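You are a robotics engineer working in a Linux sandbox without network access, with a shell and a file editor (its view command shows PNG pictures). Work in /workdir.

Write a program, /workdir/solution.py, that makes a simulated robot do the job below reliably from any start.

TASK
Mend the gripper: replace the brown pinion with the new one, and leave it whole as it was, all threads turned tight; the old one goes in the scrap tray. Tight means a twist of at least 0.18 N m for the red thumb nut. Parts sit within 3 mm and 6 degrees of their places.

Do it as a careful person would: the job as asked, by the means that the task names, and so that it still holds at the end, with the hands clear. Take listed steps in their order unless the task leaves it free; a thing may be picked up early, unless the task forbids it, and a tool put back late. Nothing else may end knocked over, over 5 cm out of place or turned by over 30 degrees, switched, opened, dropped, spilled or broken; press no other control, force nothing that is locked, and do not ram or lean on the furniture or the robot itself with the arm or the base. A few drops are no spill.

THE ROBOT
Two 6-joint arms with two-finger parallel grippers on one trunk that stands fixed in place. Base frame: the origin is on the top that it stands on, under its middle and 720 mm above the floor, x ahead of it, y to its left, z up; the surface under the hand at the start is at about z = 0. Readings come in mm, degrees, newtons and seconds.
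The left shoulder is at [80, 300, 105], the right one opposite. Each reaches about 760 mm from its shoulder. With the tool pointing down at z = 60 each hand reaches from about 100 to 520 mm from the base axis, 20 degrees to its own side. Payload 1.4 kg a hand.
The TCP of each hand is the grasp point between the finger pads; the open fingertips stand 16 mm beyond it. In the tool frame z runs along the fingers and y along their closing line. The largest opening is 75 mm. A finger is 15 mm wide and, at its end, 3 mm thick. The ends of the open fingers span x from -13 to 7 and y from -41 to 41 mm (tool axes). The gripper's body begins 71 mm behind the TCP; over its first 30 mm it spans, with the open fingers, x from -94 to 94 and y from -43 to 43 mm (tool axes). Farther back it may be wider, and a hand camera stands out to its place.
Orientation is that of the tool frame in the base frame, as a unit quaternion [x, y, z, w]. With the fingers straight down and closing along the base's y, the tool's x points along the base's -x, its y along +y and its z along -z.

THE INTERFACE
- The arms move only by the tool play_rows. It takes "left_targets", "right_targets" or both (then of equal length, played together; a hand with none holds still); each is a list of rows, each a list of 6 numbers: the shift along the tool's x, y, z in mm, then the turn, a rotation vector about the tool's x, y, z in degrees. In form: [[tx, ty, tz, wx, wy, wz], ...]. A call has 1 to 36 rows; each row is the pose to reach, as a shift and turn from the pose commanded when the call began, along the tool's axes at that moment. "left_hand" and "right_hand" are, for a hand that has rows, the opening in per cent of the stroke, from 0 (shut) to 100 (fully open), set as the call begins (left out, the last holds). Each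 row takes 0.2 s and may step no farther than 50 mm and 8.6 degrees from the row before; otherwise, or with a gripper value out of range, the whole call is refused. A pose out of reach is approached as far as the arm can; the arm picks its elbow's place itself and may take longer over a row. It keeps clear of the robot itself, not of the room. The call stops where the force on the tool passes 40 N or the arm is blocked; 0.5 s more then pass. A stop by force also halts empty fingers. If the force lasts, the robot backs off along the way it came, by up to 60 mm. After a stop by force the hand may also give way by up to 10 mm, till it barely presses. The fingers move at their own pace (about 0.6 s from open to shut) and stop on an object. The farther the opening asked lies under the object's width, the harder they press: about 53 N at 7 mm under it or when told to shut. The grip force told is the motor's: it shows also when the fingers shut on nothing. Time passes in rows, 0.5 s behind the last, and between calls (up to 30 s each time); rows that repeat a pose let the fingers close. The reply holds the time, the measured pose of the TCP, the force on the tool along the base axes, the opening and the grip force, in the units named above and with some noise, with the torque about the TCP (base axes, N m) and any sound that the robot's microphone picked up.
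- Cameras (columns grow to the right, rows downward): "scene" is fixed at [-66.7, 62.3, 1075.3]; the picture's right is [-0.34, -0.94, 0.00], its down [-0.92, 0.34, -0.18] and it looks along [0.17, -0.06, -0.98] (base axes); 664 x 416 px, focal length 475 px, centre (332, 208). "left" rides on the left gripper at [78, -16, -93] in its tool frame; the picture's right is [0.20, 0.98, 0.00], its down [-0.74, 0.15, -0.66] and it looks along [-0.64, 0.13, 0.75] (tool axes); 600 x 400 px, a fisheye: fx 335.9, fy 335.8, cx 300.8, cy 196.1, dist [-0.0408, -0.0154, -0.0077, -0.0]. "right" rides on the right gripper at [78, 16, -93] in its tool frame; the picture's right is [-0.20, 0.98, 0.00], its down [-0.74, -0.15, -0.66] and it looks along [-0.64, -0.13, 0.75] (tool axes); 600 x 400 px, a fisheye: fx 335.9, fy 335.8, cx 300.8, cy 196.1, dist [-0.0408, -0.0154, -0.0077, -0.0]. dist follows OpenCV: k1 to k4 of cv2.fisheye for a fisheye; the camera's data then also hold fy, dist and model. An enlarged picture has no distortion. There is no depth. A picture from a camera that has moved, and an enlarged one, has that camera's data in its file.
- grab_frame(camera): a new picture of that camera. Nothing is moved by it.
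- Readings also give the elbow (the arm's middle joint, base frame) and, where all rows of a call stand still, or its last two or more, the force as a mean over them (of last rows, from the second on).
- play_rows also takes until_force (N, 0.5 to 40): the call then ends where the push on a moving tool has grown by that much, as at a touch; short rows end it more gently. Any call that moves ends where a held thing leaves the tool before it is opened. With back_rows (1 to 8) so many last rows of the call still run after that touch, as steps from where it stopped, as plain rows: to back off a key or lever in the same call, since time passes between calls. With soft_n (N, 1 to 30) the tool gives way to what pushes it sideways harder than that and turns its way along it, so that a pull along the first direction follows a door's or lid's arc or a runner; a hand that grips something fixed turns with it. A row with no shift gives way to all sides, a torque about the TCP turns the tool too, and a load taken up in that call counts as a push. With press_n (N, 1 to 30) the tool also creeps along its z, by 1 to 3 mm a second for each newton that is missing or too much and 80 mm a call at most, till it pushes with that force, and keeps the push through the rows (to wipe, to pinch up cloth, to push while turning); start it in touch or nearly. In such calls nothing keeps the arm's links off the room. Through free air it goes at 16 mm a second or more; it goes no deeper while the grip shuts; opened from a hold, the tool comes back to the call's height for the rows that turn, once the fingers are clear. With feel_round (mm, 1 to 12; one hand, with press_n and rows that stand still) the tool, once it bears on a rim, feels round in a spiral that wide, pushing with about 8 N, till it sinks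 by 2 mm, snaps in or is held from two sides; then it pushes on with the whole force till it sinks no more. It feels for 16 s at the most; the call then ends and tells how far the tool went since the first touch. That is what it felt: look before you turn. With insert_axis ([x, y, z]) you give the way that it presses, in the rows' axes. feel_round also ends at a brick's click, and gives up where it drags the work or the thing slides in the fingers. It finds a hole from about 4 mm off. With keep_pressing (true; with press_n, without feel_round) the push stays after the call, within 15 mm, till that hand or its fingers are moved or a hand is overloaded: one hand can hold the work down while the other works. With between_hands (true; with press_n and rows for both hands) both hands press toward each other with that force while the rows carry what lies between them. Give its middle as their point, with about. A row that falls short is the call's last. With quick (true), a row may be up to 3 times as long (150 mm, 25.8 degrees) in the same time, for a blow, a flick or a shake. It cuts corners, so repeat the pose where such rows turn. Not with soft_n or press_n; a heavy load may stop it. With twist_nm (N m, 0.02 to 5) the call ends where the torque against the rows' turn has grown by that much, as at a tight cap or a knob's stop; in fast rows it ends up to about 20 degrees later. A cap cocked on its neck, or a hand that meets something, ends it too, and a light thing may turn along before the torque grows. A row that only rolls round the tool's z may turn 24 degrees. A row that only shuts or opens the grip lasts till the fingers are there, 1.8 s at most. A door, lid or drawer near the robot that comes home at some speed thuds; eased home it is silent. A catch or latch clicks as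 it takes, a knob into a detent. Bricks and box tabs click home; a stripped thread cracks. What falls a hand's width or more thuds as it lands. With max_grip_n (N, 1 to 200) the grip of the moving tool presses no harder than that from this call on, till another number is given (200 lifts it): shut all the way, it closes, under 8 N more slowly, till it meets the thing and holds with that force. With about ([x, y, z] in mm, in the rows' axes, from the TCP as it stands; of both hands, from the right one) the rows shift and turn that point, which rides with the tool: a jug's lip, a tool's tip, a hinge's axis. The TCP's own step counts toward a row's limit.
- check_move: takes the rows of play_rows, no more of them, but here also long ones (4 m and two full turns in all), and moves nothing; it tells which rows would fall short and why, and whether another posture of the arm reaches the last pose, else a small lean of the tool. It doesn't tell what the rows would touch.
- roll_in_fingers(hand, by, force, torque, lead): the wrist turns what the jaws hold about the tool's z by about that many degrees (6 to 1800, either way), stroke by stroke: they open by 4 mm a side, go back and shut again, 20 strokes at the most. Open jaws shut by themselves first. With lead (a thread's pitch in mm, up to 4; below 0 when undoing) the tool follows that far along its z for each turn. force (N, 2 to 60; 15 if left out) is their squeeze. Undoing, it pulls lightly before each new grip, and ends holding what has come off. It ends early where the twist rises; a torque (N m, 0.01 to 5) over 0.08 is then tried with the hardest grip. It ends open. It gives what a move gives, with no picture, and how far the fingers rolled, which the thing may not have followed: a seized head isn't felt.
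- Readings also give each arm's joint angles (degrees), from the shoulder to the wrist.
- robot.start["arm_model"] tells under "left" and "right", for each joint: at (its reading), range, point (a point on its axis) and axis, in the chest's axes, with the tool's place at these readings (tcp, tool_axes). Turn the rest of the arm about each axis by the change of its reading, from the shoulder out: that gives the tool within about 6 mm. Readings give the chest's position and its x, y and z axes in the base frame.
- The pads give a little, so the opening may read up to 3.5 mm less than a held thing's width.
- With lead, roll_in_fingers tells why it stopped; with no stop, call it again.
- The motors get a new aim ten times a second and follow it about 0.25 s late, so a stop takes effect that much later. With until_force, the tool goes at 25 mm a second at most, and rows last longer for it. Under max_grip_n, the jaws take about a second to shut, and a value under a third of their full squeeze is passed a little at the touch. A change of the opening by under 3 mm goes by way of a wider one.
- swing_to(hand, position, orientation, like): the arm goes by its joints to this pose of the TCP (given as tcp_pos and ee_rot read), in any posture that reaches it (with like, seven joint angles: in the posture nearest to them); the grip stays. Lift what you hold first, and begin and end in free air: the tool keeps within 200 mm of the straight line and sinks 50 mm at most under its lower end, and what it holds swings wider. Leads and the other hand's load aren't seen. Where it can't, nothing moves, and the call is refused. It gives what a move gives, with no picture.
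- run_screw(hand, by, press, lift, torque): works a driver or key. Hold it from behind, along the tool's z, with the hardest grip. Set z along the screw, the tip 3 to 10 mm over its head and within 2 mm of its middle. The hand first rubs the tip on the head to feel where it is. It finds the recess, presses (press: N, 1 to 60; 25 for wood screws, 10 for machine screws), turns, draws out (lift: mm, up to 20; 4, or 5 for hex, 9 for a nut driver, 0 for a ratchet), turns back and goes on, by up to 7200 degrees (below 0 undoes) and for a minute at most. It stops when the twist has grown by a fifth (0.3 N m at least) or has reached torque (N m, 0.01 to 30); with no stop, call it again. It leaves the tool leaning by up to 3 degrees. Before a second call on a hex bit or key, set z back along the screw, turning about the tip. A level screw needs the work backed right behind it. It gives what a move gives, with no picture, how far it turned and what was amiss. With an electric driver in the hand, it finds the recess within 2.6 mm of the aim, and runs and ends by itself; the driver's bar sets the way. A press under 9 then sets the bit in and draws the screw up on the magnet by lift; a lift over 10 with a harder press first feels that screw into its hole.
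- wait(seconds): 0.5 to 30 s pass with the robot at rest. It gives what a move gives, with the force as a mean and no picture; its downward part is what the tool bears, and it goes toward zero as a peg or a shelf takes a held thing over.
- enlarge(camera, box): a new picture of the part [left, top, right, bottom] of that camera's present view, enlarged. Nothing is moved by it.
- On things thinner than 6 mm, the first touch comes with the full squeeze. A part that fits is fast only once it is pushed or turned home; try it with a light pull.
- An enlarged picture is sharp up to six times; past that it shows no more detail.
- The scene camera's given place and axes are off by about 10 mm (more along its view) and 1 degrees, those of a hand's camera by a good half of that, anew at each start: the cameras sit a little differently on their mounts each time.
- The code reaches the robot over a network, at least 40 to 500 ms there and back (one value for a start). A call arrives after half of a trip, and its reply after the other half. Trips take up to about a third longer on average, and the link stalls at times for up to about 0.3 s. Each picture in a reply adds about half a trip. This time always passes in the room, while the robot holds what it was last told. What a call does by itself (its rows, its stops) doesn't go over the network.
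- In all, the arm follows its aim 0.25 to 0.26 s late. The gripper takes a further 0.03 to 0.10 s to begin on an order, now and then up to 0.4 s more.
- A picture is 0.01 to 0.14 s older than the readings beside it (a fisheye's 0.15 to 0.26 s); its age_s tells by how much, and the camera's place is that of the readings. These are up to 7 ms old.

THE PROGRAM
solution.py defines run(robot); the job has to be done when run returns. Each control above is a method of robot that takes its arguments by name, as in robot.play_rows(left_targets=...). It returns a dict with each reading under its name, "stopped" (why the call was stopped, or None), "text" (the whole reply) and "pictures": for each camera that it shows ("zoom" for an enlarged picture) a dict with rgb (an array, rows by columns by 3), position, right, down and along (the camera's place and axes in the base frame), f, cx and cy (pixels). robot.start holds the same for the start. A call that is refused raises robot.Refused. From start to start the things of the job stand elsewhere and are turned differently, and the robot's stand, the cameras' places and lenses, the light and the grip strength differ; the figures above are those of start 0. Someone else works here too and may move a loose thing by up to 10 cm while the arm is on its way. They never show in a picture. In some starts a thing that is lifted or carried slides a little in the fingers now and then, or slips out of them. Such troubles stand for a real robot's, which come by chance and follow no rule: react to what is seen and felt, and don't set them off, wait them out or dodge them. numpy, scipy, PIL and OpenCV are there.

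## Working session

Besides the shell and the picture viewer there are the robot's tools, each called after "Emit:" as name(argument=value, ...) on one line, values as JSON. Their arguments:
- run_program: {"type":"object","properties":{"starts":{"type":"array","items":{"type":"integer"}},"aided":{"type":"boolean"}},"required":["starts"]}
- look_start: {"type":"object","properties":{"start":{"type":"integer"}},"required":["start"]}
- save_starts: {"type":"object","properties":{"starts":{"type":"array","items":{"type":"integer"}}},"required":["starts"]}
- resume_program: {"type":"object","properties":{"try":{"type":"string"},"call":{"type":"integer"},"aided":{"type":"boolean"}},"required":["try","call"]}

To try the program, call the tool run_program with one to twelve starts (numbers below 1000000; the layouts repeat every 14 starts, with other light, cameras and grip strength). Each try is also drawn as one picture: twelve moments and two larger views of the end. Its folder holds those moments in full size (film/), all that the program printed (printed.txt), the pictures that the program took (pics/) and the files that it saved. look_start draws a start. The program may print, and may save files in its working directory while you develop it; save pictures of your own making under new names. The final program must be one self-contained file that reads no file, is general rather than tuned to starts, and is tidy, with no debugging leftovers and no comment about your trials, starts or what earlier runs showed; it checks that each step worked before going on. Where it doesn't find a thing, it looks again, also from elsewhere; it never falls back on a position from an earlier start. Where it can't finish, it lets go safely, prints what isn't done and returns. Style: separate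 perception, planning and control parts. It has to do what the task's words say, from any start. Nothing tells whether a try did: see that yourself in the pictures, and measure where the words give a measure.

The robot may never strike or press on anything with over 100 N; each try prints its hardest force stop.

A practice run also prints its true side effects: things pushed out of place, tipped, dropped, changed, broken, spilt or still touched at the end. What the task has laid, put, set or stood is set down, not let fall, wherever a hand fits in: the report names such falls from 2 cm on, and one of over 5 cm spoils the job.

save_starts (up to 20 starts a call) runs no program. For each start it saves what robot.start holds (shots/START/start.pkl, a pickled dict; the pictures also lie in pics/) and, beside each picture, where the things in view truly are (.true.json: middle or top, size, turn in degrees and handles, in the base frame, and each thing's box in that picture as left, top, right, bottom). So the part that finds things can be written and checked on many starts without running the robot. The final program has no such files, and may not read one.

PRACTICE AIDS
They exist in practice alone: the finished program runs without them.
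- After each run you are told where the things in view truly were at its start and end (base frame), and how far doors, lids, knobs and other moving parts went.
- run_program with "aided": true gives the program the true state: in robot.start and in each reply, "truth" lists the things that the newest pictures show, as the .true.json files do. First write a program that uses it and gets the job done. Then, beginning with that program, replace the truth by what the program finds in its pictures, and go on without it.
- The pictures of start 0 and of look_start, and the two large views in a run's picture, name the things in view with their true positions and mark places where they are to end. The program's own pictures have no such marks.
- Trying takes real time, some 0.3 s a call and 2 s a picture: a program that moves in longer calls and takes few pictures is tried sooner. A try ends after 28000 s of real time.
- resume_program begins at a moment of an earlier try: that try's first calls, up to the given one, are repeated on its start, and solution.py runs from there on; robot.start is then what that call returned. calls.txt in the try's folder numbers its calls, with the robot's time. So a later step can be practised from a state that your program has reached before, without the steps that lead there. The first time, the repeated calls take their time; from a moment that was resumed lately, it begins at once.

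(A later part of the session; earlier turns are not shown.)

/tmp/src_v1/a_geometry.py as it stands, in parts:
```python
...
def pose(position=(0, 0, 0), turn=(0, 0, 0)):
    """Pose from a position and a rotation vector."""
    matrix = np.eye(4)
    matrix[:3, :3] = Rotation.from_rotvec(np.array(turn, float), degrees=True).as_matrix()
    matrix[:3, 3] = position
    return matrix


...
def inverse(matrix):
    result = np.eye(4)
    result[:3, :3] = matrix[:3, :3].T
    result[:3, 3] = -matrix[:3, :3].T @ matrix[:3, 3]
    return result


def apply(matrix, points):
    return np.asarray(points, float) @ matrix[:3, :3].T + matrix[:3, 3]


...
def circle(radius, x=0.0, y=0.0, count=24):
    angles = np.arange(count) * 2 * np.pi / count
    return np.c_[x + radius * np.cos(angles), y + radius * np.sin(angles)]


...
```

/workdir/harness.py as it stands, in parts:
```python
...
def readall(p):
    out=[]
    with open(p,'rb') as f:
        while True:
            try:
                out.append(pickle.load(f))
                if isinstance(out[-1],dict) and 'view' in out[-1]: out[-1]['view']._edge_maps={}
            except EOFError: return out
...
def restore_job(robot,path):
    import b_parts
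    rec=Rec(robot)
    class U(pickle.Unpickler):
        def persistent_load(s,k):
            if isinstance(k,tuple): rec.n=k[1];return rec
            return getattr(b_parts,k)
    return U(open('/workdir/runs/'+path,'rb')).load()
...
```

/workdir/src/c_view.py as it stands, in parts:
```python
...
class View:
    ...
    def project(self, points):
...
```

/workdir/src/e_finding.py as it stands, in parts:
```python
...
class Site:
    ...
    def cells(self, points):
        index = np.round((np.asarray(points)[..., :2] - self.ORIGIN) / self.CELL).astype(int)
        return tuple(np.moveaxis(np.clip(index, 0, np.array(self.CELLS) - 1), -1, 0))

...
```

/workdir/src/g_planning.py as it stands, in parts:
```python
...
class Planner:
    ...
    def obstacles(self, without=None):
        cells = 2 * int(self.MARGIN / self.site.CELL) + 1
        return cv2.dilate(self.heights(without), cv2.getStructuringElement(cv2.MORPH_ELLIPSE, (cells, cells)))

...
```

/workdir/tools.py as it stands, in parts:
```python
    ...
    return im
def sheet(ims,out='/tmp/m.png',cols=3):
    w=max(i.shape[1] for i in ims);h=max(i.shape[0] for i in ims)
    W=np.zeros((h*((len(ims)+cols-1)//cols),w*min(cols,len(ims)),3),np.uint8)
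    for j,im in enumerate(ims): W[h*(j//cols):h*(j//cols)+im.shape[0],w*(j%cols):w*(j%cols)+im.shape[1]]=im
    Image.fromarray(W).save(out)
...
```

```bash
cd /workdir && for s in 15 16; do echo "--- $s"; awk '/put in the thumb nut/{f=1} f' runs/024_start$s/log.txt | grep -E "press|!!|==|fitted" | cut -c1-230 | sed 's/  */ /g'; done | head -120
```

```text
--- 15
== #474 t744 real1180 cpu60 mem202 put in the thumb nut | body 299,205,31 y-160; pini 299,205,33 y-71; jaw 314,199,52 y-160; jaw 284,211,52 y20; cove 300,205,53 y-160; nut 311,314,16 y-157; nut 300,104,16 y162; pini 193,363,9 y-46
 #533 fitted thumb nut s0.82 n123 [-0.03 -0.07 2.33 0.19 -0.1 12.55]
 press -14 twist 0.07 j6 lead -2.78 [ 4.9 2.3 22.3] [0.13, 0.02, 0.12] [ 5.85 0.59 5.85 0.15 -1.81] body 300,206,31 y-159; nut 354,227,70 y113; nut 300,104,16 y162
 press -28 twist 0.04 j6 lead -1.83 [ 3.8 3.1 21.1] [-0.06, -0.57, 0.09] [ 5.11 0.71 5.53 0.44 -1.87] body 300,206,31 y-159; nut 354,227,70 y99; nut 300,104,16 y162
 press -42 twist 0.12 j6 lead -1.76 [ 5.3 1.9 23.6] [0.2, 0.01, 0.17] [ 4.37 -0.37 4.02 1. -1.59] body 300,206,31 y-159; nut 354,227,70 y85; nut 300,104,16 y162
 press -45 twist 0.11 j6 lead -1.42 [ 3.6 3.8 23. ] [0.1, -0.36, 0.16] [ 4.27 -0.31 3.81 1.14 -1.7 ] body 300,206,31 y-159; nut 354,227,70 y82; nut 300,104,16 y162
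 press -48 twist 0.12 j6 lead -1.62 [ 3.3 5.3 20.8] [0.17, -0.35, 0.17] [ 4.23 -0.23 3.12 1.16 -1.55] body 300,206,31 y-159; nut 354,227,70 y79; nut 300,104,16 y162
 press -51 twist 0.06 j6 lead -1.65 [ 5.5 3.6 23.2] [0.14, -0.04, 0.11] [ 4.18 -0.26 2.75 1.22 -1.47] body 300,206,31 y-159; nut 354,227,70 y76; nut 300,104,16 y162
 press -54 twist 0.08 j6 lead -1.59 [ 4.4 3.2 22.2] [0.22, -0.14, 0.13] [ 4.11 -0.16 2.8 1.35 -1.43] body 300,206,31 y-159; nut 354,227,70 y73; nut 300,104,16 y162
 press -68 twist 0.08 j6 lead -1.22 [ 4.8 3. 23. ] [0.27, -0.23, 0.13] [ 4.03 0.46 2.63 1.65 -1.15] body 300,206,31 y-159; nut 354,227,70 y60; nut 300,104,16 y162
 press -82 twist 0.11 j6 lead -0.69 [ 3.9 3.3 22.4] [0.08, -0.42, 0.16] [ 3.87 0.79 2.76 1.81 -1.1 ] body 299,206,31 y-159; nut 354,227,70 y45; nut 300,104,16 y162
 press -85 twist 0.13 j6 lead -0.44 [ 3.8 4.7 22.4] [0.08, -0.35, 0.18] [ 3.89 0.87 2.82 1.77 -1.03] body 299,206,31 y-159; nut 354,227,70 y42; nut 300,104,16 y162
 press -88 twist 0.12 j6 lead -0.54 [ 3.6 3.8 22.4] [-0.01, -0.42, 0.17] [ 3.92 0.94 2.77 1.87 -1.07] body 299,206,31 y-159; nut 354,227,70 y39; nut 300,104,16 y162
 press -91 twist 0.11 j6 lead -0.68 [ 6.4 4. 23.8] [0.09, -0.01, 0.16] [ 3.89 0.98 2.77 1.73 -0.81] body 299,206,31 y-159; nut 354,227,70 y37; nut 300,104,16 y162
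 press -94 twist 0.10 j6 lead -0.53 [ 4.3 5.3 23.5] [0.04, -0.53, 0.15] [ 3.89 1.14 2.83 1.87 -0.97] body 299,206,31 y-159; nut 354,227,70 y33; nut 300,104,16 y162
 press -97 twist 0.10 j6 lead -0.37 [ 4.3 4.3 22.5] [0.01, -0.31, 0.15] [ 3.69 1.3 2.74 1.87 -0.88] body 299,206,31 y-159; nut 354,227,70 y30; nut 300,104,16 y162
 press -100 twist 0.10 j6 lead -0.14 [ 4.1 3.9 21.3] [0.0, -0.5, 0.15] [ 3.76 1.34 2.61 1.95 -0.89] body 299,206,31 y-159; nut 354,227,70 y27; nut 300,104,16 y162
 press -103 twist 0.11 j6 lead -0.06 [ 3.8 4.3 22.7] [0.1, -0.5, 0.16] [ 3.75 1.51 2.73 1.96 -0.88] body 299,206,31 y-159; nut 354,227,70 y24; nut 300,104,16 y162
 press -106 twist 0.09 j6 lead -0.03 [ 5. 3.2 22.8] [0.15, -0.12, 0.14] [ 3.78 1.55 2.86 1.92 -0.74] body 299,206,31 y-159; nut 354,227,69 y21; nut 300,104,16 y162
 press -109 twist 0.07 j6 lead 0.13 [ 4.5 2.9 23.5] [0.31, -0.15, 0.12] [ 3.83 1.5 2.82 1.96 -0.72] body 299,206,31 y-159; nut 354,227,69 y18; nut 300,104,16 y162
 press -123 twist 0.11 j6 lead 0.32 [ 7.7 3.3 23.9] [0.21, -0.17, 0.16] [ 3.53 1.93 3.26 2.13 -0.48] body 299,206,31 y-159; nut 354,227,69 y4; nut 300,104,16 y162
 press -126 twist 0.03 j6 lead 0.45 [ 9.4 3.2 25.3] [0.17, -0.13, 0.08] [ 3.95 1.92 3.24 2.1 -0.17] body 299,206,31 y-159; nut 354,227,69 y1; nut 300,104,16 y162
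 press -129 twist 0.06 j6 lead 0.37 [ 8.9 1.7 24.2] [0.23, -0.24, 0.11] [4.14 1.87 3.19 2.19 0.11] body 299,206,31 y-159; nut 354,227,69 y-2; nut 300,104,16 y162
 press -143 twist 0.03 j6 lead 0.76 [ 9.6 2.9 24.7] [0.08, -0.28, 0.08] [4.34 2.14 3.56 2.06 0.81] body 299,206,31 y-159; nut 354,227,69 y-16; nut 300,104,16 y162
 press -157 twist 0.07 j6 lead 0.69 [ 9.7 3.9 25. ] [0.02, -0.06, 0.12] [4.83 2.16 3.71 2.19 1.08] body 299,206,31 y-159; nut 353,227,69 y-30; nut 300,104,16 y162
 press -171 twist 0.05 j6 lead 0.77 [ 7.8 3.9 25. ] [-0.08, -0.3, 0.1] [5.46 2.1 3.78 2.52 1.58] body 299,206,31 y-159; nut 353,227,69 y-44; nut 300,104,16 y162
 press -185 twist 0.02 j6 lead 0.85 [ 8.9 3.4 25.2] [-0.01, -0.21, 0.07] [ 5.86 2.05 4.05 -2.53 -2.1 ] body 299,206,31 y-159; nut 353,227,69 y-58; nut 300,104,16 y162
 press -199 twist -0.01 j6 lead 1.02 [ 7.6 4.3 24.1] [-0.16, -0.49, 0.04] [ 6.13 1.62 4.36 -2.42 -2.46] body 299,206,31 y-159; nut 353,227,69 y-73; nut 300,104,16 y162
 press -213 twist -0.03 j6 lead 0.64 [ 9.7 3.7 23.5] [-0.11, -0.1, 0.02] [ 6.67 1.32 5.13 -2.1 -2.91] body 299,206,31 y-159; nut 353,227,69 y-87; nut 300,104,16 y162
 press -227 twist -0.08 j6 lead 0.73 [ 9.8 2.7 24.6] [-0.03, 0.04, -0.03] [ 7.08 1.68 5.02 -1.7 -2.91] body 299,206,31 y-159; nut 353,227,69 y-101; nut 300,104,16 y162
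 press -241 twist 0.00 j6 lead -0.18 [10.5 3. 24.6] [-0.16, 0.1, 0.05] [ 7.41 2.24 6.45 -1.77 -2.84] body 299,206,31 y-159; nut 353,227,69 y-115; nut 300,104,16 y162
 press -14 twist 0.09 j6 lead -2.65 [ 4.5 3.1 22.5] [-0.25, -0.36, 0.14] [ 5.18 0.27 5.85 -0.03 -1.91] body 299,206,31 y-159; nut 354,226,69 y-128; nut 300,104,16 y162
 press -28 twist 0.08 j6 lead -2.36 [ 4.7 4.8 22. ] [-0.22, -0.5, 0.13] [ 4.59 0.16 5.66 0.26 -1.87] body 299,206,31 y-159; nut 354,226,69 y-142; nut 300,104,16 y162
 press -42 twist 0.16 j6 lead -2.08 [ 4.9 4.5 22.8] [-0.06, -0.25, 0.21] [ 3.74 -0.74 4.94 0.75 -1.61] body 299,206,31 y-159; nut 354,226,69 y-156; nut 300,104,16 y162
 press -45 twist 0.17 j6 lead -2.16 [ 4.5 3.8 23.2] [-0.08, -0.19, 0.22] [ 3.42 -0.85 4.27 0.84 -1.4 ] body 299,206,31 y-159; nut 354,226,69 y-158; nut 300,104,16 y162
 press -48 twist 0.15 j6 lead -1.76 [ 5.1 5.1 21.9] [-0.16, -0.36, 0.2] [ 3.29 -0.72 4.36 1.09 -1.45] body 299,206,31 y-159; nut 354,226,69 y-161; nut 300,104,16 y162
 press -51 twist 0.11 j6 lead -1.98 [ 4.5 5. 23.6] [-0.17, -0.25, 0.16] [ 3.21 -0.65 4.16 1.23 -1.39] body 299,206,31 y-159; nut 354,226,69 y-164; nut 300,104,16 y162
 press -54 twist 0.18 j6 lead -2.16 [ 4.6 4.4 22.3] [0.0, -0.11, 0.23] [ 2.92 -0.45 3.59 1.36 -1.11] body 299,206,31 y-159; nut 353,226,69 y-166; nut 300,104,16 y162
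 press -57 twist 0.17 j6 lead -1.93 [ 4.2 5. 23.3] [-0.09, -0.07, 0.22] [ 2.84 -0.26 3.53 1.45 -1.12] body 299,206,31 y-159; nut 353,226,69 y-170; nut 300,104,16 y162
 press -60 twist 0.20 j6 lead -2.52 [ 4.1 4.5 23. ] [-0.02, -0.09, 0.25] [ 2.69 -0.19 2.95 1.57 -1.12] body 299,206,31 y-159; nut 353,226,69 y-172; nut 300,104,16 y162
 press -63 twist 0.21 j6 lead -2.03 [ 3.7 5.4 22.3] [-0.15, -0.36, 0.26] [ 2.47 -0.08 3.04 1.72 -1.16] body 299,206,31 y-159; nut 353,226,69 y-175; nut 300,104,16 y162
 press -66 twist 0.27 j6 lead -2.24 [ 2.6 4.9 21. ] [-0.19, -0.62, 0.32] [ 2.45 0.26 2.65 1.92 -1.06] body 299,206,31 y-159; nut 353,226,69 y-177; nut 300,104,16 y162
 press -69 twist 0.34 j6 lead -2.27 [ 8.3 2.7 25.1] [0.03, -0.05, 0.39] [ 2.49 0.46 2.53 2.08 -1.02] body 299,206,31 y-159; nut 353,226,69 y180; nut 300,104,16 y162
 #608 fitted thumb nut s0.32 n88 [-0.01 0.03 -0.58 -0.05 0.01 34.94]
!! setback put in the thumb nut | the nut doesn't show on its stud | body 299,206,31 y-159; pini 299,206,33 y-70; jaw 314,200,52 y-159; jaw 283,212,52 y21; cove 299,205,53 y-159; nut 353,226,69 y180; nut 300,104,16 y162; pini 193,
== #608 t956 real1616 cpu69 mem202 put in the thumb nut | body 299,206,31 y-159; pini 299,206,33 y-70; jaw 314,200,52 y-159; jaw 283,212,52 y21; cove 299,205,53 y-159; nut 353,226,69 y180; nut 300,104,16 y162; pini 193,363,9 y-46;
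 #613 fitted thumb nut s0.92 n88 [ 0.02 0.05 0.42 -0.08 0.13 24.2 ]
== #613 t962 real1624 cpu70 mem202 put in the thumb nut | body 299,206,31 y-159; pini 299,206,33 y-70; jaw 314,200,52 y-159; jaw 283,212,52 y21; cove 299,205,53 y-159; nut 353,226,69 y180; nut 300,104,16 y162; pini 193,363,9 y-46;
 #617 fitted thumb nut s0.89 n112 [ 0.02 -0.04 0.39 0.14 0.1 24.06]
 press -14 twist 0.34 j6 lead -4.65 [ 4.8 2.7 22.1] [-0.04, -0.24, 0.39] [ 5.11 -0.07 5.89 -0.22 -2.15] body 299,207,31 y-161; nut 354,226,69 y169; nut 300,104,16 y162
 press -17 twist 0.35 j6 lead -4.34 [ 2.1 3.2 21.3] [-0.15, -0.7, 0.4] [ 4.22 0.17 5.85 -0.09 -2.24] body 299,209,31 y-163; nut 355,226,69 y165; nut 300,104,16 y162
 #631 fitted thumb nut s0.86 n72 [-0.1 0.08 -1.03 -0.19 -0.15 12.6 ]
== #631 t983 real1660 cpu74 mem202 put in the thumb nut | body 299,209,31 y-163; pini 299,209,33 y-74; jaw 314,202,52 y-163; jaw 284,216,52 y17; cove 299,208,53 y-163; nut 355,226,69 y165; nut 300,104,16 y162; pini 193,363,9 y-46;
 #688 fitted thumb nut s0.75 n83 [-0.14 0.1 1.7 -0.22 -0.14 22.99]
 press -14 twist 0.05 j6 lead 0.87 [-7.7 -2. 22.5] [-0.39, -0.07, 0.1] [-2.46 -1.54 3.18 -0.64 -0.2 ] body 299,206,31 y-166; nut 355,221,69 y162; nut 242,192,70 y68
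 press -28 twist 0.07 j6 lead 1.13 [-10. 0.1 22.2] [-0.18, -0.38, 0.12] [-3.18 -1.8 3.23 -0.44 -0.33] body 299,206,31 y-166; nut 355,221,69 y162; nut 242,192,70 y54
 press -42 twist 0.11 j6 lead 0.50 [-7.2 -3. 24.8] [0.17, 0.3, 0.16] [-3.57 -1.61 3.06 -0.24 -0.2 ] body 299,206,31 y-166; nut 355,221,69 y162; nut 242,192,70 y40
 press -45 twist 0.10 j6 lead 0.01 [-8.4 0.1 23.6] [-0.14, 0.3, 0.15] [-3.59 -1.45 3.28 -0.29 -0.24] body 299,206,31 y-166; nut 355,221,69 y162; nut 242,192,70 y38
 press -48 twist 0.06 j6 lead 0.36 [-9. -0.1 22.2] [-0.05, -0.08, 0.11] [-3.75 -1.43 3.29 -0.15 -0.32] body 299,206,31 y-166; nut 355,221,69 y162; nut 242,192,70 y34
 press -51 twist 0.08 j6 lead 0.18 [-8.4 0.2 22.1] [-0.03, 0.18, 0.13] [-3.69 -1.27 2.89 -0.08 -0.15] body 299,206,31 y-166; nut 355,221,69 y162; nut 242,192,70 y32
 press -65 twist 0.12 j6 lead -0.45 [-6.8 -0.7 23.1] [-0.01, 0.21, 0.17] [-3.88 -0.62 1.97 -0.03 0.14] body 299,206,31 y-166; nut 355,221,69 y162; nut 242,192,70 y18
 press -68 twist 0.09 j6 lead -0.57 [-8. -0.3 22.8] [0.08, 0.11, 0.14] [-3.79 -0.7 2.58 0.08 -0.01] body 299,206,31 y-166; nut 355,221,69 y162; nut 242,192,70 y15
 press -71 twist 0.12 j6 lead -0.46 [-8.3 0.8 22.2] [-0.23, 0.07, 0.17] [-3.82 -0.52 2.65 0.09 -0. ] body 299,206,31 y-166; nut 355,221,69 y162; nut 242,192,70 y12
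 press -74 twist 0.08 j6 lead -0.95 [-7.3 -0.1 22.8] [0.03, 0.11, 0.13] [-3.87 -0.53 2.74 0.12 -0.05] body 299,206,31 y-166; nut 355,221,69 y162; nut 242,192,70 y9
 press -77 twist 0.09 j6 lead -0.48 [-8.2 1.8 23.1] [-0.29, 0.07, 0.14] [-3.78 -0.21 2.41 0.14 0.01] body 299,206,31 y-166; nut 355,221,69 y162; nut 242,192,70 y5
 press -91 twist 0.07 j6 lead -1.48 [-8.1 1.8 22.6] [-0.08, 0.06, 0.12] [-3.85 0.35 1.8 0.19 0.2 ] body 299,206,31 y-166; nut 355,221,69 y162; nut 242,192,70 y-8
 press -105 twist 0.10 j6 lead -1.67 [-6.3 -0.1 24.1] [-0.06, 0.3, 0.15] [-3.63 0.91 1.94 0.12 0.38] body 299,206,31 y-166; nut 355,221,69 y162; nut 242,192,70 y-22
 press -108 twist 0.06 j6 lead -2.17 [-6.7 1.6 24.1] [-0.13, 0.15, 0.11] [-3.55 0.95 2.04 0.21 0.36] body 299,206,31 y-166; nut 355,221,69 y162; nut 242,192,70 y-25
 press -111 twist 0.10 j6 lead -2.09 [-6.5 -0.1 23.8] [-0.11, 0.24, 0.15] [-3.52 0.99 1.9 0.18 0.45] body 299,206,31 y-166; nut 355,221,69 y162; nut 242,192,69 y-28
 press -114 twist 0.11 j6 lead -2.25 [-6.4 -0.1 24.4] [-0.11, 0.28, 0.16] [-3.41 1.06 1.87 0.2 0.45] body 299,206,31 y-166; nut 355,221,69 y162; nut 242,192,69 y-31
 press -117 twist 0.07 j6 lead -2.13 [-6.1 0.6 25.4] [-0.21, 0.3, 0.12] [-3.27 1.27 1.88 0.18 0.48] body 299,206,31 y-166; nut 355,221,69 y162; nut 243,192,69 y-34
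 press -120 twist 0.12 j6 lead -2.20 [-6.9 -0.8 24.3] [-0.26, 0.21, 0.17] [-3.26 1.34 1.89 0.21 0.53] body 299,206,31 y-166; nut 355,221,69 y162; nut 243,192,69 y-37
 press -123 twist 0.09 j6 lead -2.27 [-5.2 -0.3 25.5] [-0.11, 0.27, 0.14] [-3.21 1.34 1.9 0.24 0.61] body 299,206,31 y-166; nut 355,221,69 y162; nut 243,192,69 y-40
 press -126 twist 0.11 j6 lead -2.56 [-6. -1.6 24.6] [-0.12, 0.17, 0.16] [-3.1 1.42 1.93 0.31 0.6 ] body 299,206,31 y-166; nut 355,221,69 y162; nut 243,192,69 y-43
 press -129 twist 0.10 j6 lead -2.30 [-4.4 -1. 25.2] [-0.14, 0.38, 0.15] [-2.97 1.49 1.87 0.22 0.83] body 299,206,31 y-166; nut 355,221,69 y162; nut 243,192,69 y-47
 press -132 twist 0.10 j6 lead -2.39 [-4.6 0.3 25.1] [-0.28, 0.27, 0.15] [-2.87 1.57 1.89 0.16 0.91] body 299,206,31 y-166; nut 355,221,69 y162; nut 243,192,69 y-50
 press -135 twist 0.12 j6 lead -2.59 [-5.6 0.8 23.9] [-0.3, 0.07, 0.17] [-2.82 1.63 1.95 0.18 0.88] body 299,206,31 y-166; nut 355,221,69 y162; nut 243,192,69 y-52
 press -138 twist 0.11 j6 lead -2.47 [-3.5 -1.4 25.5] [-0.12, 0.43, 0.16] [-2.49 1.56 1.72 0.11 1.16] body 299,206,31 y-166; nut 355,221,69 y162; nut 243,192,69 y-56
 press -141 twist 0.10 j6 lead -2.61 [-4.7 -1. 25.3] [-0.11, 0.28, 0.15] [-2.55 1.6 1.72 0.13 1.2 ] body 299,206,31 y-166; nut 355,221,69 y162; nut 243,192,69 y-59
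 press -144 twist 0.10 j6 lead -2.53 [-5.7 -2.2 25.8] [-0.13, 0.09, 0.15] [-2.45 1.72 1.78 0.2 1.32] body 299,206,31 y-166; nut 355,221,69 y162; nut 243,192,69 y-62
 press -147 twist 0.08 j6 lead -2.52 [-4. -1.7 26.8] [-0.15, 0.45, 0.13] [-2.26 1.65 1.8 0.12 1.34] body 299,206,31 y-166; nut 355,221,69 y162; nut 243,192,69 y-65
 press -150 twist 0.12 j6 lead -2.60 [-3.8 -1. 26.3] [-0.17, 0.23, 0.17] [-2.19 1.71 1.82 0.15 1.38] body 299,206,31 y-166; nut 355,221,69 y162; nut 243,192,69 y-68
 press -153 twist 0.07 j6 lead -2.75 [-5.6 -2. 24.5] [-0.19, -0.17, 0.12] [-2.18 1.8 1.69 0.35 1.31] body 299,206,31 y-166; nut 355,221,69 y162; nut 243,192,69 y-71
 press -156 twist 0.11 j6 lead -2.75 [-3.7 -0.6 24.6] [-0.11, 0.39, 0.16] [-1.93 1.86 1.8 0.29 1.37] body 299,206,31 y-166; nut 355,221,69 y162; nut 243,192,69 y-74
 press -159 twist 0.12 j6 lead -2.48 [-4.8 -1.8 24.7] [-0.12, 0.15, 0.17] [-1.95 1.72 1.78 0.42 1.5 ] body 299,206,31 y-166; nut 355,221,69 y162; nut 243,192,69 y-77
 press -162 twist 0.06 j6 lead -2.87 [-5.4 -1.9 24.4] [-0.06, -0.14, 0.11] [-1.93 1.67 1.73 0.6 1.67] body 299,206,31 y-166; nut 355,221,69 y162; nut 243,192,69 y-79
 press -165 twist 0.09 j6 lead -2.62 [-3.4 0. 23.6] [-0.18, 0.36, 0.14] [-1.77 2.1 1.64 0.46 1.77] body 299,206,31 y-166; nut 355,221,69 y162; nut 243,192,69 y-83
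 press -179 twist 0.12 j6 lead -2.51 [-2.8 -0.1 25.5] [-0.22, 0.47, 0.17] [-1.32 2.04 1.75 0.78 1.79] body 299,206,31 y-166; nut 355,221,69 y162; nut 243,192,69 y-97
 press -182 twist 0.05 j6 lead -2.60 [-3.1 -0.7 25.5] [-0.13, 0.39, 0.1] [-1.02 2.13 1.83 -0.78 -1.78] body 299,206,31 y-166; nut 355,221,69 y163; nut 243,192,69 y-100
 press -185 twist 0.07 j6 lead -2.17 [-1.6 -1.9 25.5] [-0.06, 0.64, 0.12] [-0.94 1.97 1.79 -0.49 -1.89] body 299,206,31 y-166; nut 355,221,69 y163; nut 243,192,69 y-103
 press -199 twist 0.05 j6 lead -2.02 [-1.8 -2.2 24.6] [0.0, 0.61, 0.1] [-0.25 1.56 3.26 -1.08 -1.53] body 299,206,31 y-166; nut 355,221,69 y162; nut 243,192,69 y-117
 press -213 twist 0.05 j6 lead -1.53 [-2.9 -2.5 24.1] [0.02, 0.64, 0.1] [ 0.18 1.06 3.86 -0.89 -1.43] body 299,206,31 y-166; nut 355,221,69 y162; nut 243,192,69 y-131
 press -227 twist 0.01 j6 lead -1.03 [-6. -2.4 24.7] [-0.13, 0.16, 0.06] [ 0.53 1.11 3.94 -0.94 -1.27] body 299,206,31 y-166; nut 355,221,69 y162; nut 243,192,69 y-146
 press -241 twist 0.03 j6 lead -0.44 [-5.1 -5. 22.7] [0.27, 0.36, 0.08] [ 1.13 0.44 4.43 -0.8 -0.92] body 299,206,31 y-166; nut 355,221,69 y162; nut 243,192,69 y-160
 press -14 twist 0.07 j6 lead 1.41 [-11.2 -1.5 22. ] [-0.21, -0.23, 0.12] [-2.14 -1.42 2.92 -0.63 -0.12] body 299,206,31 y-166; nut 355,220,69 y162; nut 242,192,69 y-176
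 press -28 twist 0.08 j6 lead 0.75 [-8.8 0.9 23.7] [-0.18, 0.2, 0.13] [-2.72 -1.91 3.1 -0.54 -0.12] body 299,206,31 y-166; nut 355,220,69 y162; nut 242,192,69 y171
 press -42 twist 0.07 j6 lead 0.49 [-7.5 -0.6 23.4] [0.12, 0.35, 0.12] [-2.84 -1.99 3.26 -0.35 -0.16] body 299,206,31 y-166; nut 355,220,69 y162; nut 242,192,69 y157
 press -56 twist 0.13 j6 lead -0.05 [-8.4 0.4 23.5] [0.02, -0.05, 0.18] [-3.01 -1.64 3.32 -0.23 -0.22] body 299,206,31 y-166; nut 355,220,69 y162; nut 242,192,69 y143
 press -59 twist 0.14 j6 lead -0.30 [-7.8 0.2 24.7] [-0.25, 0.14, 0.19] [-2.97 -1.5 3.28 -0.22 -0.06] body 299,206,31 y-166; nut 355,220,69 y162; nut 242,192,69 y140
 press -62 twist 0.15 j6 lead -0.48 [-10. 1.1 24.3] [-0.08, 0.01, 0.2] [-3.04 -1.44 3.35 -0.22 -0.15] body 299,206,31 y-166; nut 355,220,69 y162; nut 242,192,69 y137
 press -65 twist 0.17 j6 lead -0.97 [-7.9 -0.6 25. ] [0.2, 0.25, 0.22] [-3.07 -1.43 3.32 -0.15 -0.02] body 299,206,31 y-166; nut 355,220,69 y162; nut 242,192,69 y135
 press -68 twist 0.23 j6 lead -1.10 [-8.9 2.2 22.9] [-0.19, 0.02, 0.28] [-2.96 -1.11 3.48 -0.16 -0.17] body 299,206,31 y-166; nut 355,220,69 y162; nut 242,192,69 y132
 press -71 twist 0.22 j6 lead -1.20 [-9. 1.6 23.7] [-0.24, 0.0, 0.27] [-2.89 -0.97 3.36 -0.12 -0.24] body 299,206,31 y-166; nut 355,220,69 y162; nut 242,192,69 y129
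 press -74 twist 0.29 j6 lead -1.90 [-8.6 1.5 24.6] [-0.08, 0.14, 0.34] [-2.73 -0.94 3.28 -0.13 -0.24] body 299,206,31 y-166; nut 355,220,69 y162; nut 242,192,69 y127
 press -77 twist 0.33 j6 lead -2.00 [-7.8 0.8 24.8] [-0.04, 0.14, 0.38] [-2.7 -0.76 3.21 -0.12 -0.22] body 299,206,31 y-166; nut 355,220,69 y162; nut 243,192,69 y124
 #775 fitted thumb nut s0.90 n113 [ 0.08 0.09 -0.45 -0.13 0.21 19.68]
--- 16
== #506 t840 real1297 cpu59 mem198 put in the thumb nut | body 76,-518,31 y-85; pini 76,-518,33 y92; jaw 86,-505,52 y-85; jaw 66,-530,52 y95; cove 76,-518,53 y-85; nut 176,-517,16 y-86; nut 175,-591,16 y-92; pini 235,-144,9 y111; 
 #560 fitted thumb nut s0.82 n111 [-0.02 -0.01 1.47 0.03 -0.02 19.91]
 press -14 twist 0.08 j6 lead 2.21 [-1.5 -3.6 19.8] [-0.78, -0.07, 0.12] [ 0.68 -5.96 6.26 -2.4 -0.39] body 76,-519,31 y-85; nut 176,-517,16 y-86; nut 81,-576,70 y-169
 press -28 twist 0.07 j6 lead 2.73 [ 0.1 -4.1 20.6] [-0.82, 0.03, 0.11] [ 0.67 -5.38 6.04 -2.39 -0.69] body 76,-519,31 y-85; nut 176,-517,16 y-86; nut 81,-576,70 y177
 press -42 twist 0.00 j6 lead 2.47 [-0.7 -4.5 21.6] [-0.38, 0.0, 0.04] [-0.32 -4.76 5.13 -2.02 -0.83] body 76,-518,31 y-85; nut 176,-517,16 y-86; nut 81,-576,70 y163
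 press -56 twist -0.01 j6 lead 2.32 [ 0.6 -8.3 21.8] [-0.3, -0.01, 0.03] [-0.04 -3.78 3.34 -1.68 -1.19] body 76,-518,31 y-85; nut 176,-517,16 y-86; nut 81,-576,70 y149
 press -70 twist 0.09 j6 lead 2.54 [ 0. -5.6 21.4] [-0.04, 0.06, 0.13] [ 0.1 -3.38 3.04 -1.53 -1.26] body 76,-518,31 y-85; nut 176,-517,16 y-86; nut 81,-576,70 y136
 press -84 twist 0.02 j6 lead 2.38 [-0.6 -7.7 24.3] [0.13, -0.02, 0.06] [ 0.56 -2.7 3.33 -1.16 -1.26] body 76,-518,31 y-85; nut 176,-517,16 y-86; nut 81,-576,70 y122
 press -98 twist 0.05 j6 lead 2.06 [-0.2 -6.2 23.4] [-0.01, -0.16, 0.09] [ 0.66 -2.24 3.32 -1. -1.42] body 76,-518,31 y-85; nut 176,-517,16 y-86; nut 81,-576,70 y108
 press -112 twist 0.06 j6 lead 1.22 [-0.2 -5. 22.6] [-0.18, -0.06, 0.1] [ 1.18 -1.96 3.39 -0.87 -1.69] body 76,-518,31 y-85; nut 176,-517,16 y-86; nut 81,-576,69 y94
 press -126 twist 0.04 j6 lead 0.71 [ 1. -11.8 26.5] [0.06, -0.06, 0.08] [ 2.42 -1.71 3.22 0.03 -1.16] body 76,-518,31 y-85; nut 176,-517,16 y-86; nut 81,-576,69 y79
 press -140 twist 0.03 j6 lead -0.01 [-0.5 -8.6 24.9] [0.0, -0.18, 0.07] [ 2.72 -1.91 3.42 0.78 -1.07] body 76,-518,31 y-85; nut 176,-517,16 y-86; nut 81,-576,69 y65
```

```bash
cd /workdir && python - <<'E'
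from harness import *
from tools import *
import k_job
V=[d for d in readall('runs/024_start19/views.pkl') if d['kind']=='sweep']
ims=[]
for d in V[:3]+V[6:9]+V[18:]:
    im=d['view'].rgb.copy()
    p=apply(inverse(d['camera']),[95,-166,5]);u=d['view'].project(p)
    if p[2]>0: cv2.circle(im,tuple(int(x) for x in u),16,(255,0,255),1)
    im=cv2.resize(im,None,fx=2/3,fy=2/3,interpolation=cv2.INTER_AREA);cv2.putText(im,'%d %s %.0f'%(d['n'],d['side'],d['joints'][0]),(4,14),0,.45,(255,255,0),1);ims.append(im)
sheet(ims,'/tmp/m.png',3)
E
python - <<'E'
import sys;sys.path.insert(0,'/workdir')
from harness import *
# unexplained jumps of things
import glob
for run in sorted(glob.glob('/workdir/runs/024*')):
    last={};out=[]
    for n,k,a,r in readall(run+'/calls.pkl'):
        for t in r.get('truth') or []:
            if t['name'] in ('gripper body','scrap tray','new pinion','leaflet') and 'centre' in t:
                c=np.array(t['centre'])
                if t['name'] in last and np.linalg.norm(c-last[t['name']])>6 and abs(c[2]-last[t['name']][2])<1: out.append((n,t['name'],last[t['name']],c))
                last[t['name']]=c
    print(run[-7:],out[:4])
E
```

```text
start14 []
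start15 []
start16 [(343, 'new pinion', array([ -45., -567.,   96.]), array([  74., -520.,   96.]))]
start19 []
start22 []
start23 []
start25 []
start26 []
```

View /tmp/m.png

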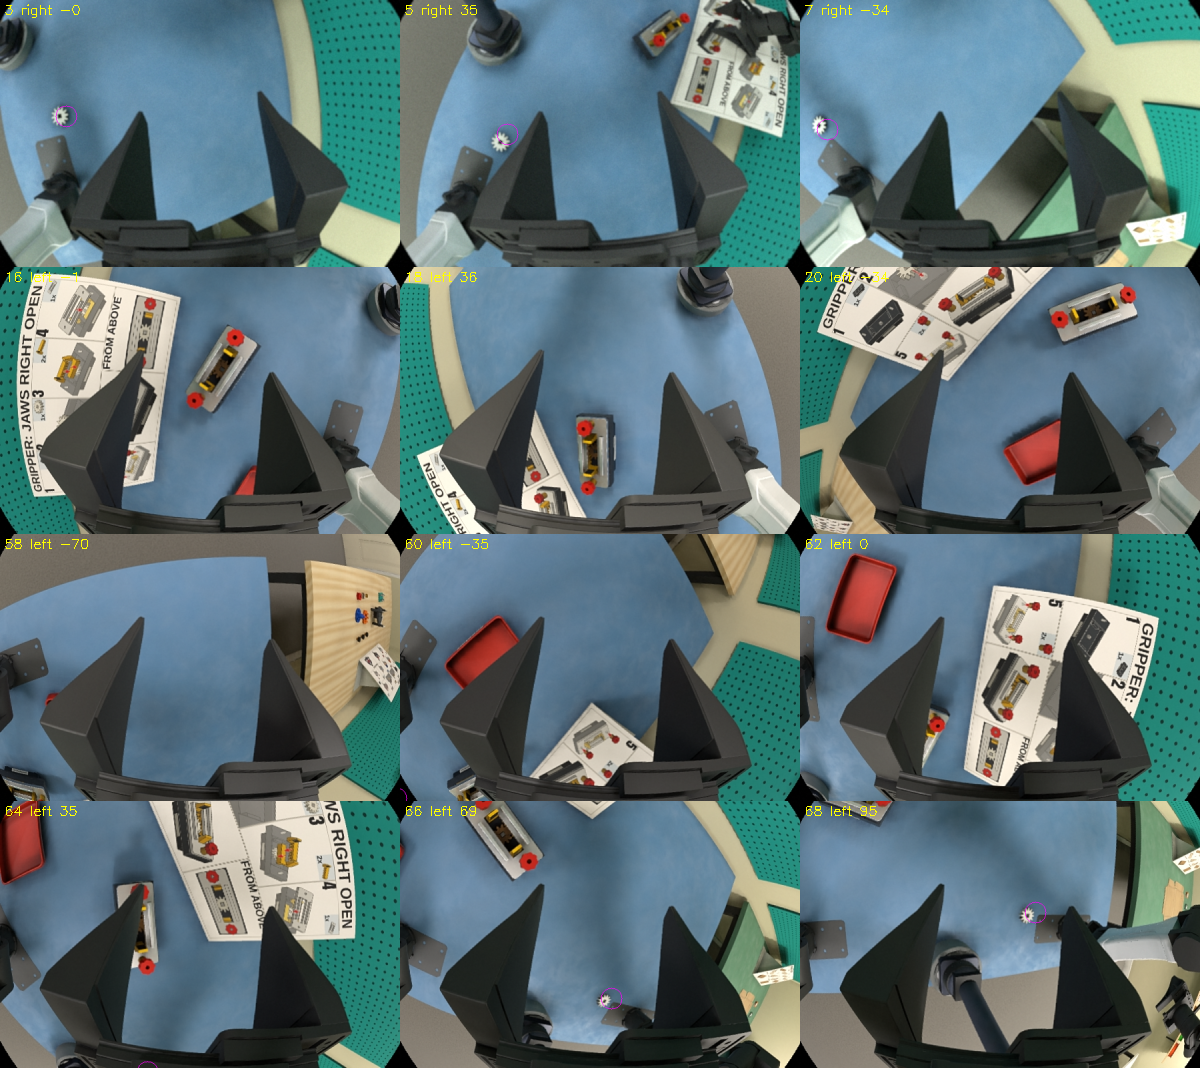

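```bash
cd /workdir && python - <<'E'
from harness import *
import k_job
from k_job import *
class R: 
    Refused=Exception
    start={}
    def __getattr__(s,k): raise AttributeError(k)
job=restore_job(R(),'024_start26/st419.pkl')
h=job.handler;site=job.site
L=h.planner.obstacles()
im=np.clip(L/200*255,0,255).astype(np.uint8)
im=cv2.applyColorMap(im,cv2.COLORMAP_JET)[...,::-1].copy();im[L==0]=255
im=cv2.resize(im,None,fx=3,fy=3,interpolation=cv2.INTER_NEAREST)
C=readall('runs/024_start26/calls.pkl')
for n,k,a,r in C:
    if 419<=n<=445 and k=='play_rows':
        p=r['left_tcp_pos'];c=site.cells(p);cv2.circle(im,(int(c[1]*3),int(c[0]*3)),2,(0,0,0),-1);print(n,p,r['left_joint angles'])
cv2.imwrite('/tmp/m.png',im[::-1,::-1,::-1][150:700,0:800])
print([(t.name,None if t.pose is None else t.pose[:3,3]) for t in [site.body,site.tray]+site.parts])
E
sed -n '/== #419/,/== #453/p' runs/024_start26/log.txt | cut -c1-160 | head -24;  sed -n '/== #527/,/== #543/p' runs/024_start26/log.txt | cut -c1-260; grep -B6 -A1 "out of reach" runs/024_start26/log.txt | cut -c1-330
```

```text
419 [237.7, 421.2, 71.1] [-35.3, -0.4, 0.0, 117.6, 64.1, 91.8, 11.6]
422 [237.8, 420.9, 253.4] [-36.0, -17.0, 0.0, 89.0, 84.2, 90.4, 10.5]
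423 [122.4, 64.4, 254.1] [61.7, -19.2, 0.0, 94.3, 80.5, 84.5, 68.1]
424 [118.0, 63.4, 55.3] [66.8, -1.7, 0.0, 122.3, 59.3, 90.7, 71.6]
426 [119.9, 62.6, 33.6] [66.7, 0.1, 0.0, 125.6, 54.1, 91.0, 71.9]
427 [118.9, 64.3, 32.3] [66.8, 0.1, 0.0, 125.9, 54.1, 91.1, 71.9]
428 [120.0, 63.3, 18.9] [66.8, 1.5, 0.0, 127.8, 50.6, 91.2, 71.9]
429 [120.1, 63.3, 18.6] [66.8, 1.6, 0.0, 127.8, 50.6, 91.3, 71.9]
430 [120.8, 61.7, 37.8] [66.8, 0.2, 0.0, 124.5, 55.3, 91.3, 71.9]
432 [122.4, 58.9, 236.8] [64.0, -15.5, 0.0, 94.3, 81.5, 87.1, 69.9]
433 [189.6, 206.1, 237.1] [21.6, -35.2, 0.0, 104.5, 82.1, 83.4, 28.2]
434 [184.8, 203.9, 86.6] [30.0, -16.6, 0.0, 127.4, 69.8, 91.4, 34.5]
437 [184.4, 207.5, 67.1] [29.1, -16.4, 0.0, 131.7, 65.2, 91.5, 33.8]
438 [185.5, 208.6, 57.4] [28.8, -15.7, 0.0, 133.6, 62.7, 91.5, 33.2]
440 [187.1, 208.1, 56.4] [28.5, -15.7, 0.0, 133.6, 62.2, 91.4, 33.2]
441 [186.4, 208.8, 57.0] [28.3, -15.7, 0.0, 133.6, 62.4, 91.1, 32.7]
442 [186.4, 208.4, 56.9] [28.4, -15.7, 0.0, 133.7, 62.3, 91.1, 32.8]
443 [186.0, 207.5, 56.5] [28.7, -15.6, 0.0, 133.7, 62.3, 91.1, 32.9]
444 [185.5, 206.7, 57.0] [28.9, -15.8, 0.0, 133.7, 62.4, 91.1, 33.1]
445 [186.2, 207.7, 56.6] [28.6, -15.8, 0.0, 133.7, 62.3, 91.1, 32.9]
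[('gripper', array([182.83, 203.56,   0.01])), ('scrap tray', array([238.48, 418.2 ,  -2.53])), ('brown pinion', array([239.49, 417.4 ,   4.  ])), ('new pinion', array([114.89,  60.95,   0.  ])), ('jaw', array([216.63,  33.25,  -0.27])), ('jaw', array([ 94.66, 124.62,  -0.94])), ('cover', array([304.72, 139.1 ,  -0.31])), ('thumb nut', array([276.2 , 243.22,   0.92])), ('thumb nut', array([244.23,  80.11,   0.63]))]
== #419 t659 real1075 cpu50 mem203 put in the new pinion | body 184,207,31 y-70; pini 119,66,5 y21; jaw 85,138,24 y2; jaw 216,22,24 y120; cove 306,144,8 y-72; n
   #420 check_move None ['every row is in reach']
   route: best room -75
   #421 check_move None ['every row is in reach']
   route: best room -75
  #425 close new pinion s0.86 n412 [ 0.63 -1.75 -0.49 -0.42 -0.02  0.41]
   close_on [-0.34  1.03 -0.59 -0.17 -0.01  0.02]
  #431 held new pinion s0.77 n548 [-1.12 -0.13 -0.13 -0.07  0.07  0.03]
   route: best room -89
  #435 close gripper s0.68 n460 [-0.02 -0.61  0.01 -0.09 -0.03  0.06]
  #436 held new pinion s0.75 n545 [ 0.03  0.09  0.14  0.02 -0.04  0.04]
  #439 track s0.67 n567 [-0.05 -0.08 -0.28  0.11 -0.06 -0.03]
  #439 held new pinion s0.86 n167 [-0.   -0.19 -0.13 -0.49  0.04  0.02]
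   settled 6 [-0.24  0.37  0.14  0.21  0.44  0.25]
   sink [ 0.28 -0.1   1.07  0.03  0.1   0.13] [ 0.4 -0.3  1.7] body 184,207,31 y-70; pini 184,207,37 y20 t1; jaw 85,138,24 y2; jaw 216,22,24 y120; cove 306,144,
   sink [ 0.32 -0.09  0.56  0.    0.08  0.12] [-0.2  0.5  1.5] body 184,207,31 y-70; pini 184,207,35 y20 t1; jaw 85,138,24 y2; jaw 216,22,24 y120; cove 306,144,
   sink [-0.03  0.16 -1.92  0.04  0.08  0.08] [ 0.7 -0.4  5. ] body 184,207,31 y-70; pini 184,207,33 y20 t1; jaw 85,138,24 y2; jaw 216,22,24 y120; cove 306,144,
  #453 track s0.68 n619 [ 0.42  0.77  0.64  0.05  0.05 -0.04]
  #453 fitted new pinion s0.86 n143 [ 0.04  0.07 -0.04 -0.12 -0.01 -0.19]
== #453 t703 real1140 cpu54 mem203 put in the jaw | body 184,207,31 y-70; pini 184,207,33 y20; jaw 85,138,24 y2; jaw 216,22,24 y120; cove 306,144,8 y-72; nut 27
== #527 t791 real1269 cpu63 mem203 put in the cover | body 184,207,31 y-70; pini 184,207,33 y17; jaw 191,221,52 y-70; jaw 178,192,52 y110; cove 306,144,8 y-72; nut 278,247,16 y-83; nut 248,83,16 y-115; pini 239,419,9 y-28; tray 238,420,14 y-132
   #528 check_move None ['every row is in reach']
   #529 check_move None ['every row is in reach']
  #532 close cover s0.85 n492 [ 0.78  0.31 -1.32  0.18  0.18  0.11]
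   close_on [ 0.92 -0.53  2.   -0.36 -0.16  0.05]
!! setback put in the cover | the fingers shut to 57 mm on the cover | body 184,207,31 y-70; pini 184,207,33 y17; jaw 191,221,52 y-70; jaw 178,192,52 y110; cove 306,144,8 y-72; nut 278,247,16 y-83; nut 248,83,16 y-115; pini 239,419,9 y-28; tray 238,420,14 y-13
== #539 t806 real1285 cpu64 mem203 put in the cover | body 184,207,31 y-70; pini 184,207,33 y17; jaw 191,221,52 y-70; jaw 178,192,52 y110; cove 306,144,8 y-72; nut 278,247,16 y-83; nut 248,83,16 y-115; pini 239,419,9 y-28; tray 238,420,14 y-132
   spot cover 0.91 s0.91 n175 g1.00 [302.34 140.84   0.42]
   spot cover 0.21 s0.23 n170 g0.71 [368.27 216.81  -0.08]
   spot cover 0.91 s0.91 n175 g1.00 [302.34 140.85   0.43]
   spot cover 0.91 s0.91 n175 g1.00 [302.34 140.85   0.43]
   spot cover 0.46 s0.46 n176 g1.00 [304.52 141.48   0.1 ]
   spot cover 0.50 s0.50 n176 g0.94 [304.44 141.32  -0.03]
== #543 t810 real1292 cpu65 mem203 put in the cover | body 184,207,31 y-70; pini 184,207,33 y17; jaw 191,221,52 y-70; jaw 178,192,52 y110; cove 306,144,8 y-72; nut 278,247,16 y-83; nut 248,83,16 y-115; tray 238,420,14 y-132
   press -42 twist 0.04 j6 lead 1.03 [-3.2  5.9 21.2] [0.23, 0.29, 0.09] [-0.01  0.87  1.82  0.76 -0.43] body 184,207,31 y-72; nut 166,262,70 y-158; nut 202,151,69 y-142
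   press -56 twist 0.06 j6 lead 1.52 [-4.4  5.3 21.4] [0.26, 0.13, 0.11] [ 0.03  0.94  2.06  0.86 -0.46] body 184,207,31 y-72; nut 166,262,70 y-173; nut 202,151,69 y-142
   press -70 twist 0.04 j6 lead 1.44 [-4.9  9.5 22.7] [-0.18, -0.04, 0.09] [ 0.09  0.91  2.18  0.87 -0.46] body 184,207,31 y-72; nut 166,262,70 y174; nut 202,151,69 y-142
   press -84 twist -0.01 j6 lead 1.47 [-2.9  6.5 22. ] [0.39, 0.09, 0.04] [ 0.12  0.75  2.34  0.97 -0.16] body 184,207,31 y-72; nut 166,262,70 y160; nut 202,151,69 y-142
   press -98 twist 0.08 j6 lead 1.34 [-4.1  9.6 20.8] [-0.17, -0.12, 0.13] [-0.02  0.8   2.47  0.91 -0.17] body 184,206,31 y-72; nut 166,262,70 y146; nut 202,151,69 y-142
   press -112 twist 0.05 j6 lead 1.03 [-1.2  6.8 24.5] [0.24, 0.11, 0.1] [0.08 0.61 2.18 0.85 0.22] body 184,206,31 y-72; nut 166,262,70 y132; nut 202,151,69 y-142
   #844 play_rows None ["left hand out of reach, approached as far as the arm can: row 1 (row 1: the arm would meet the robot's body; short by 9.0 mm and 2.0 degrees)"]
!! setback put in the thumb nut | the arm stopped (out of reach) | body 184,206,31 y-72; pini 184,206,33 y15; jaw 191,221,52 y-72; jaw 177,192,52 y108; cove 184,206,53 y-72; nut 166,262,70 y131; nut 202,151,69 y-142; tray 238,420,14 y-132
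== #844 t1266 real2110 cpu89 mem203 put in the thumb nut | body 184,206,31 y-72; pini 184,206,33 y15; jaw 191,221,52 y-72; jaw 177,192,52 y108; cove 184,206,53 y-72; nut 166,262,70 y131; nut 202,151,69 y-142; tray 238,420,14 y-132
```

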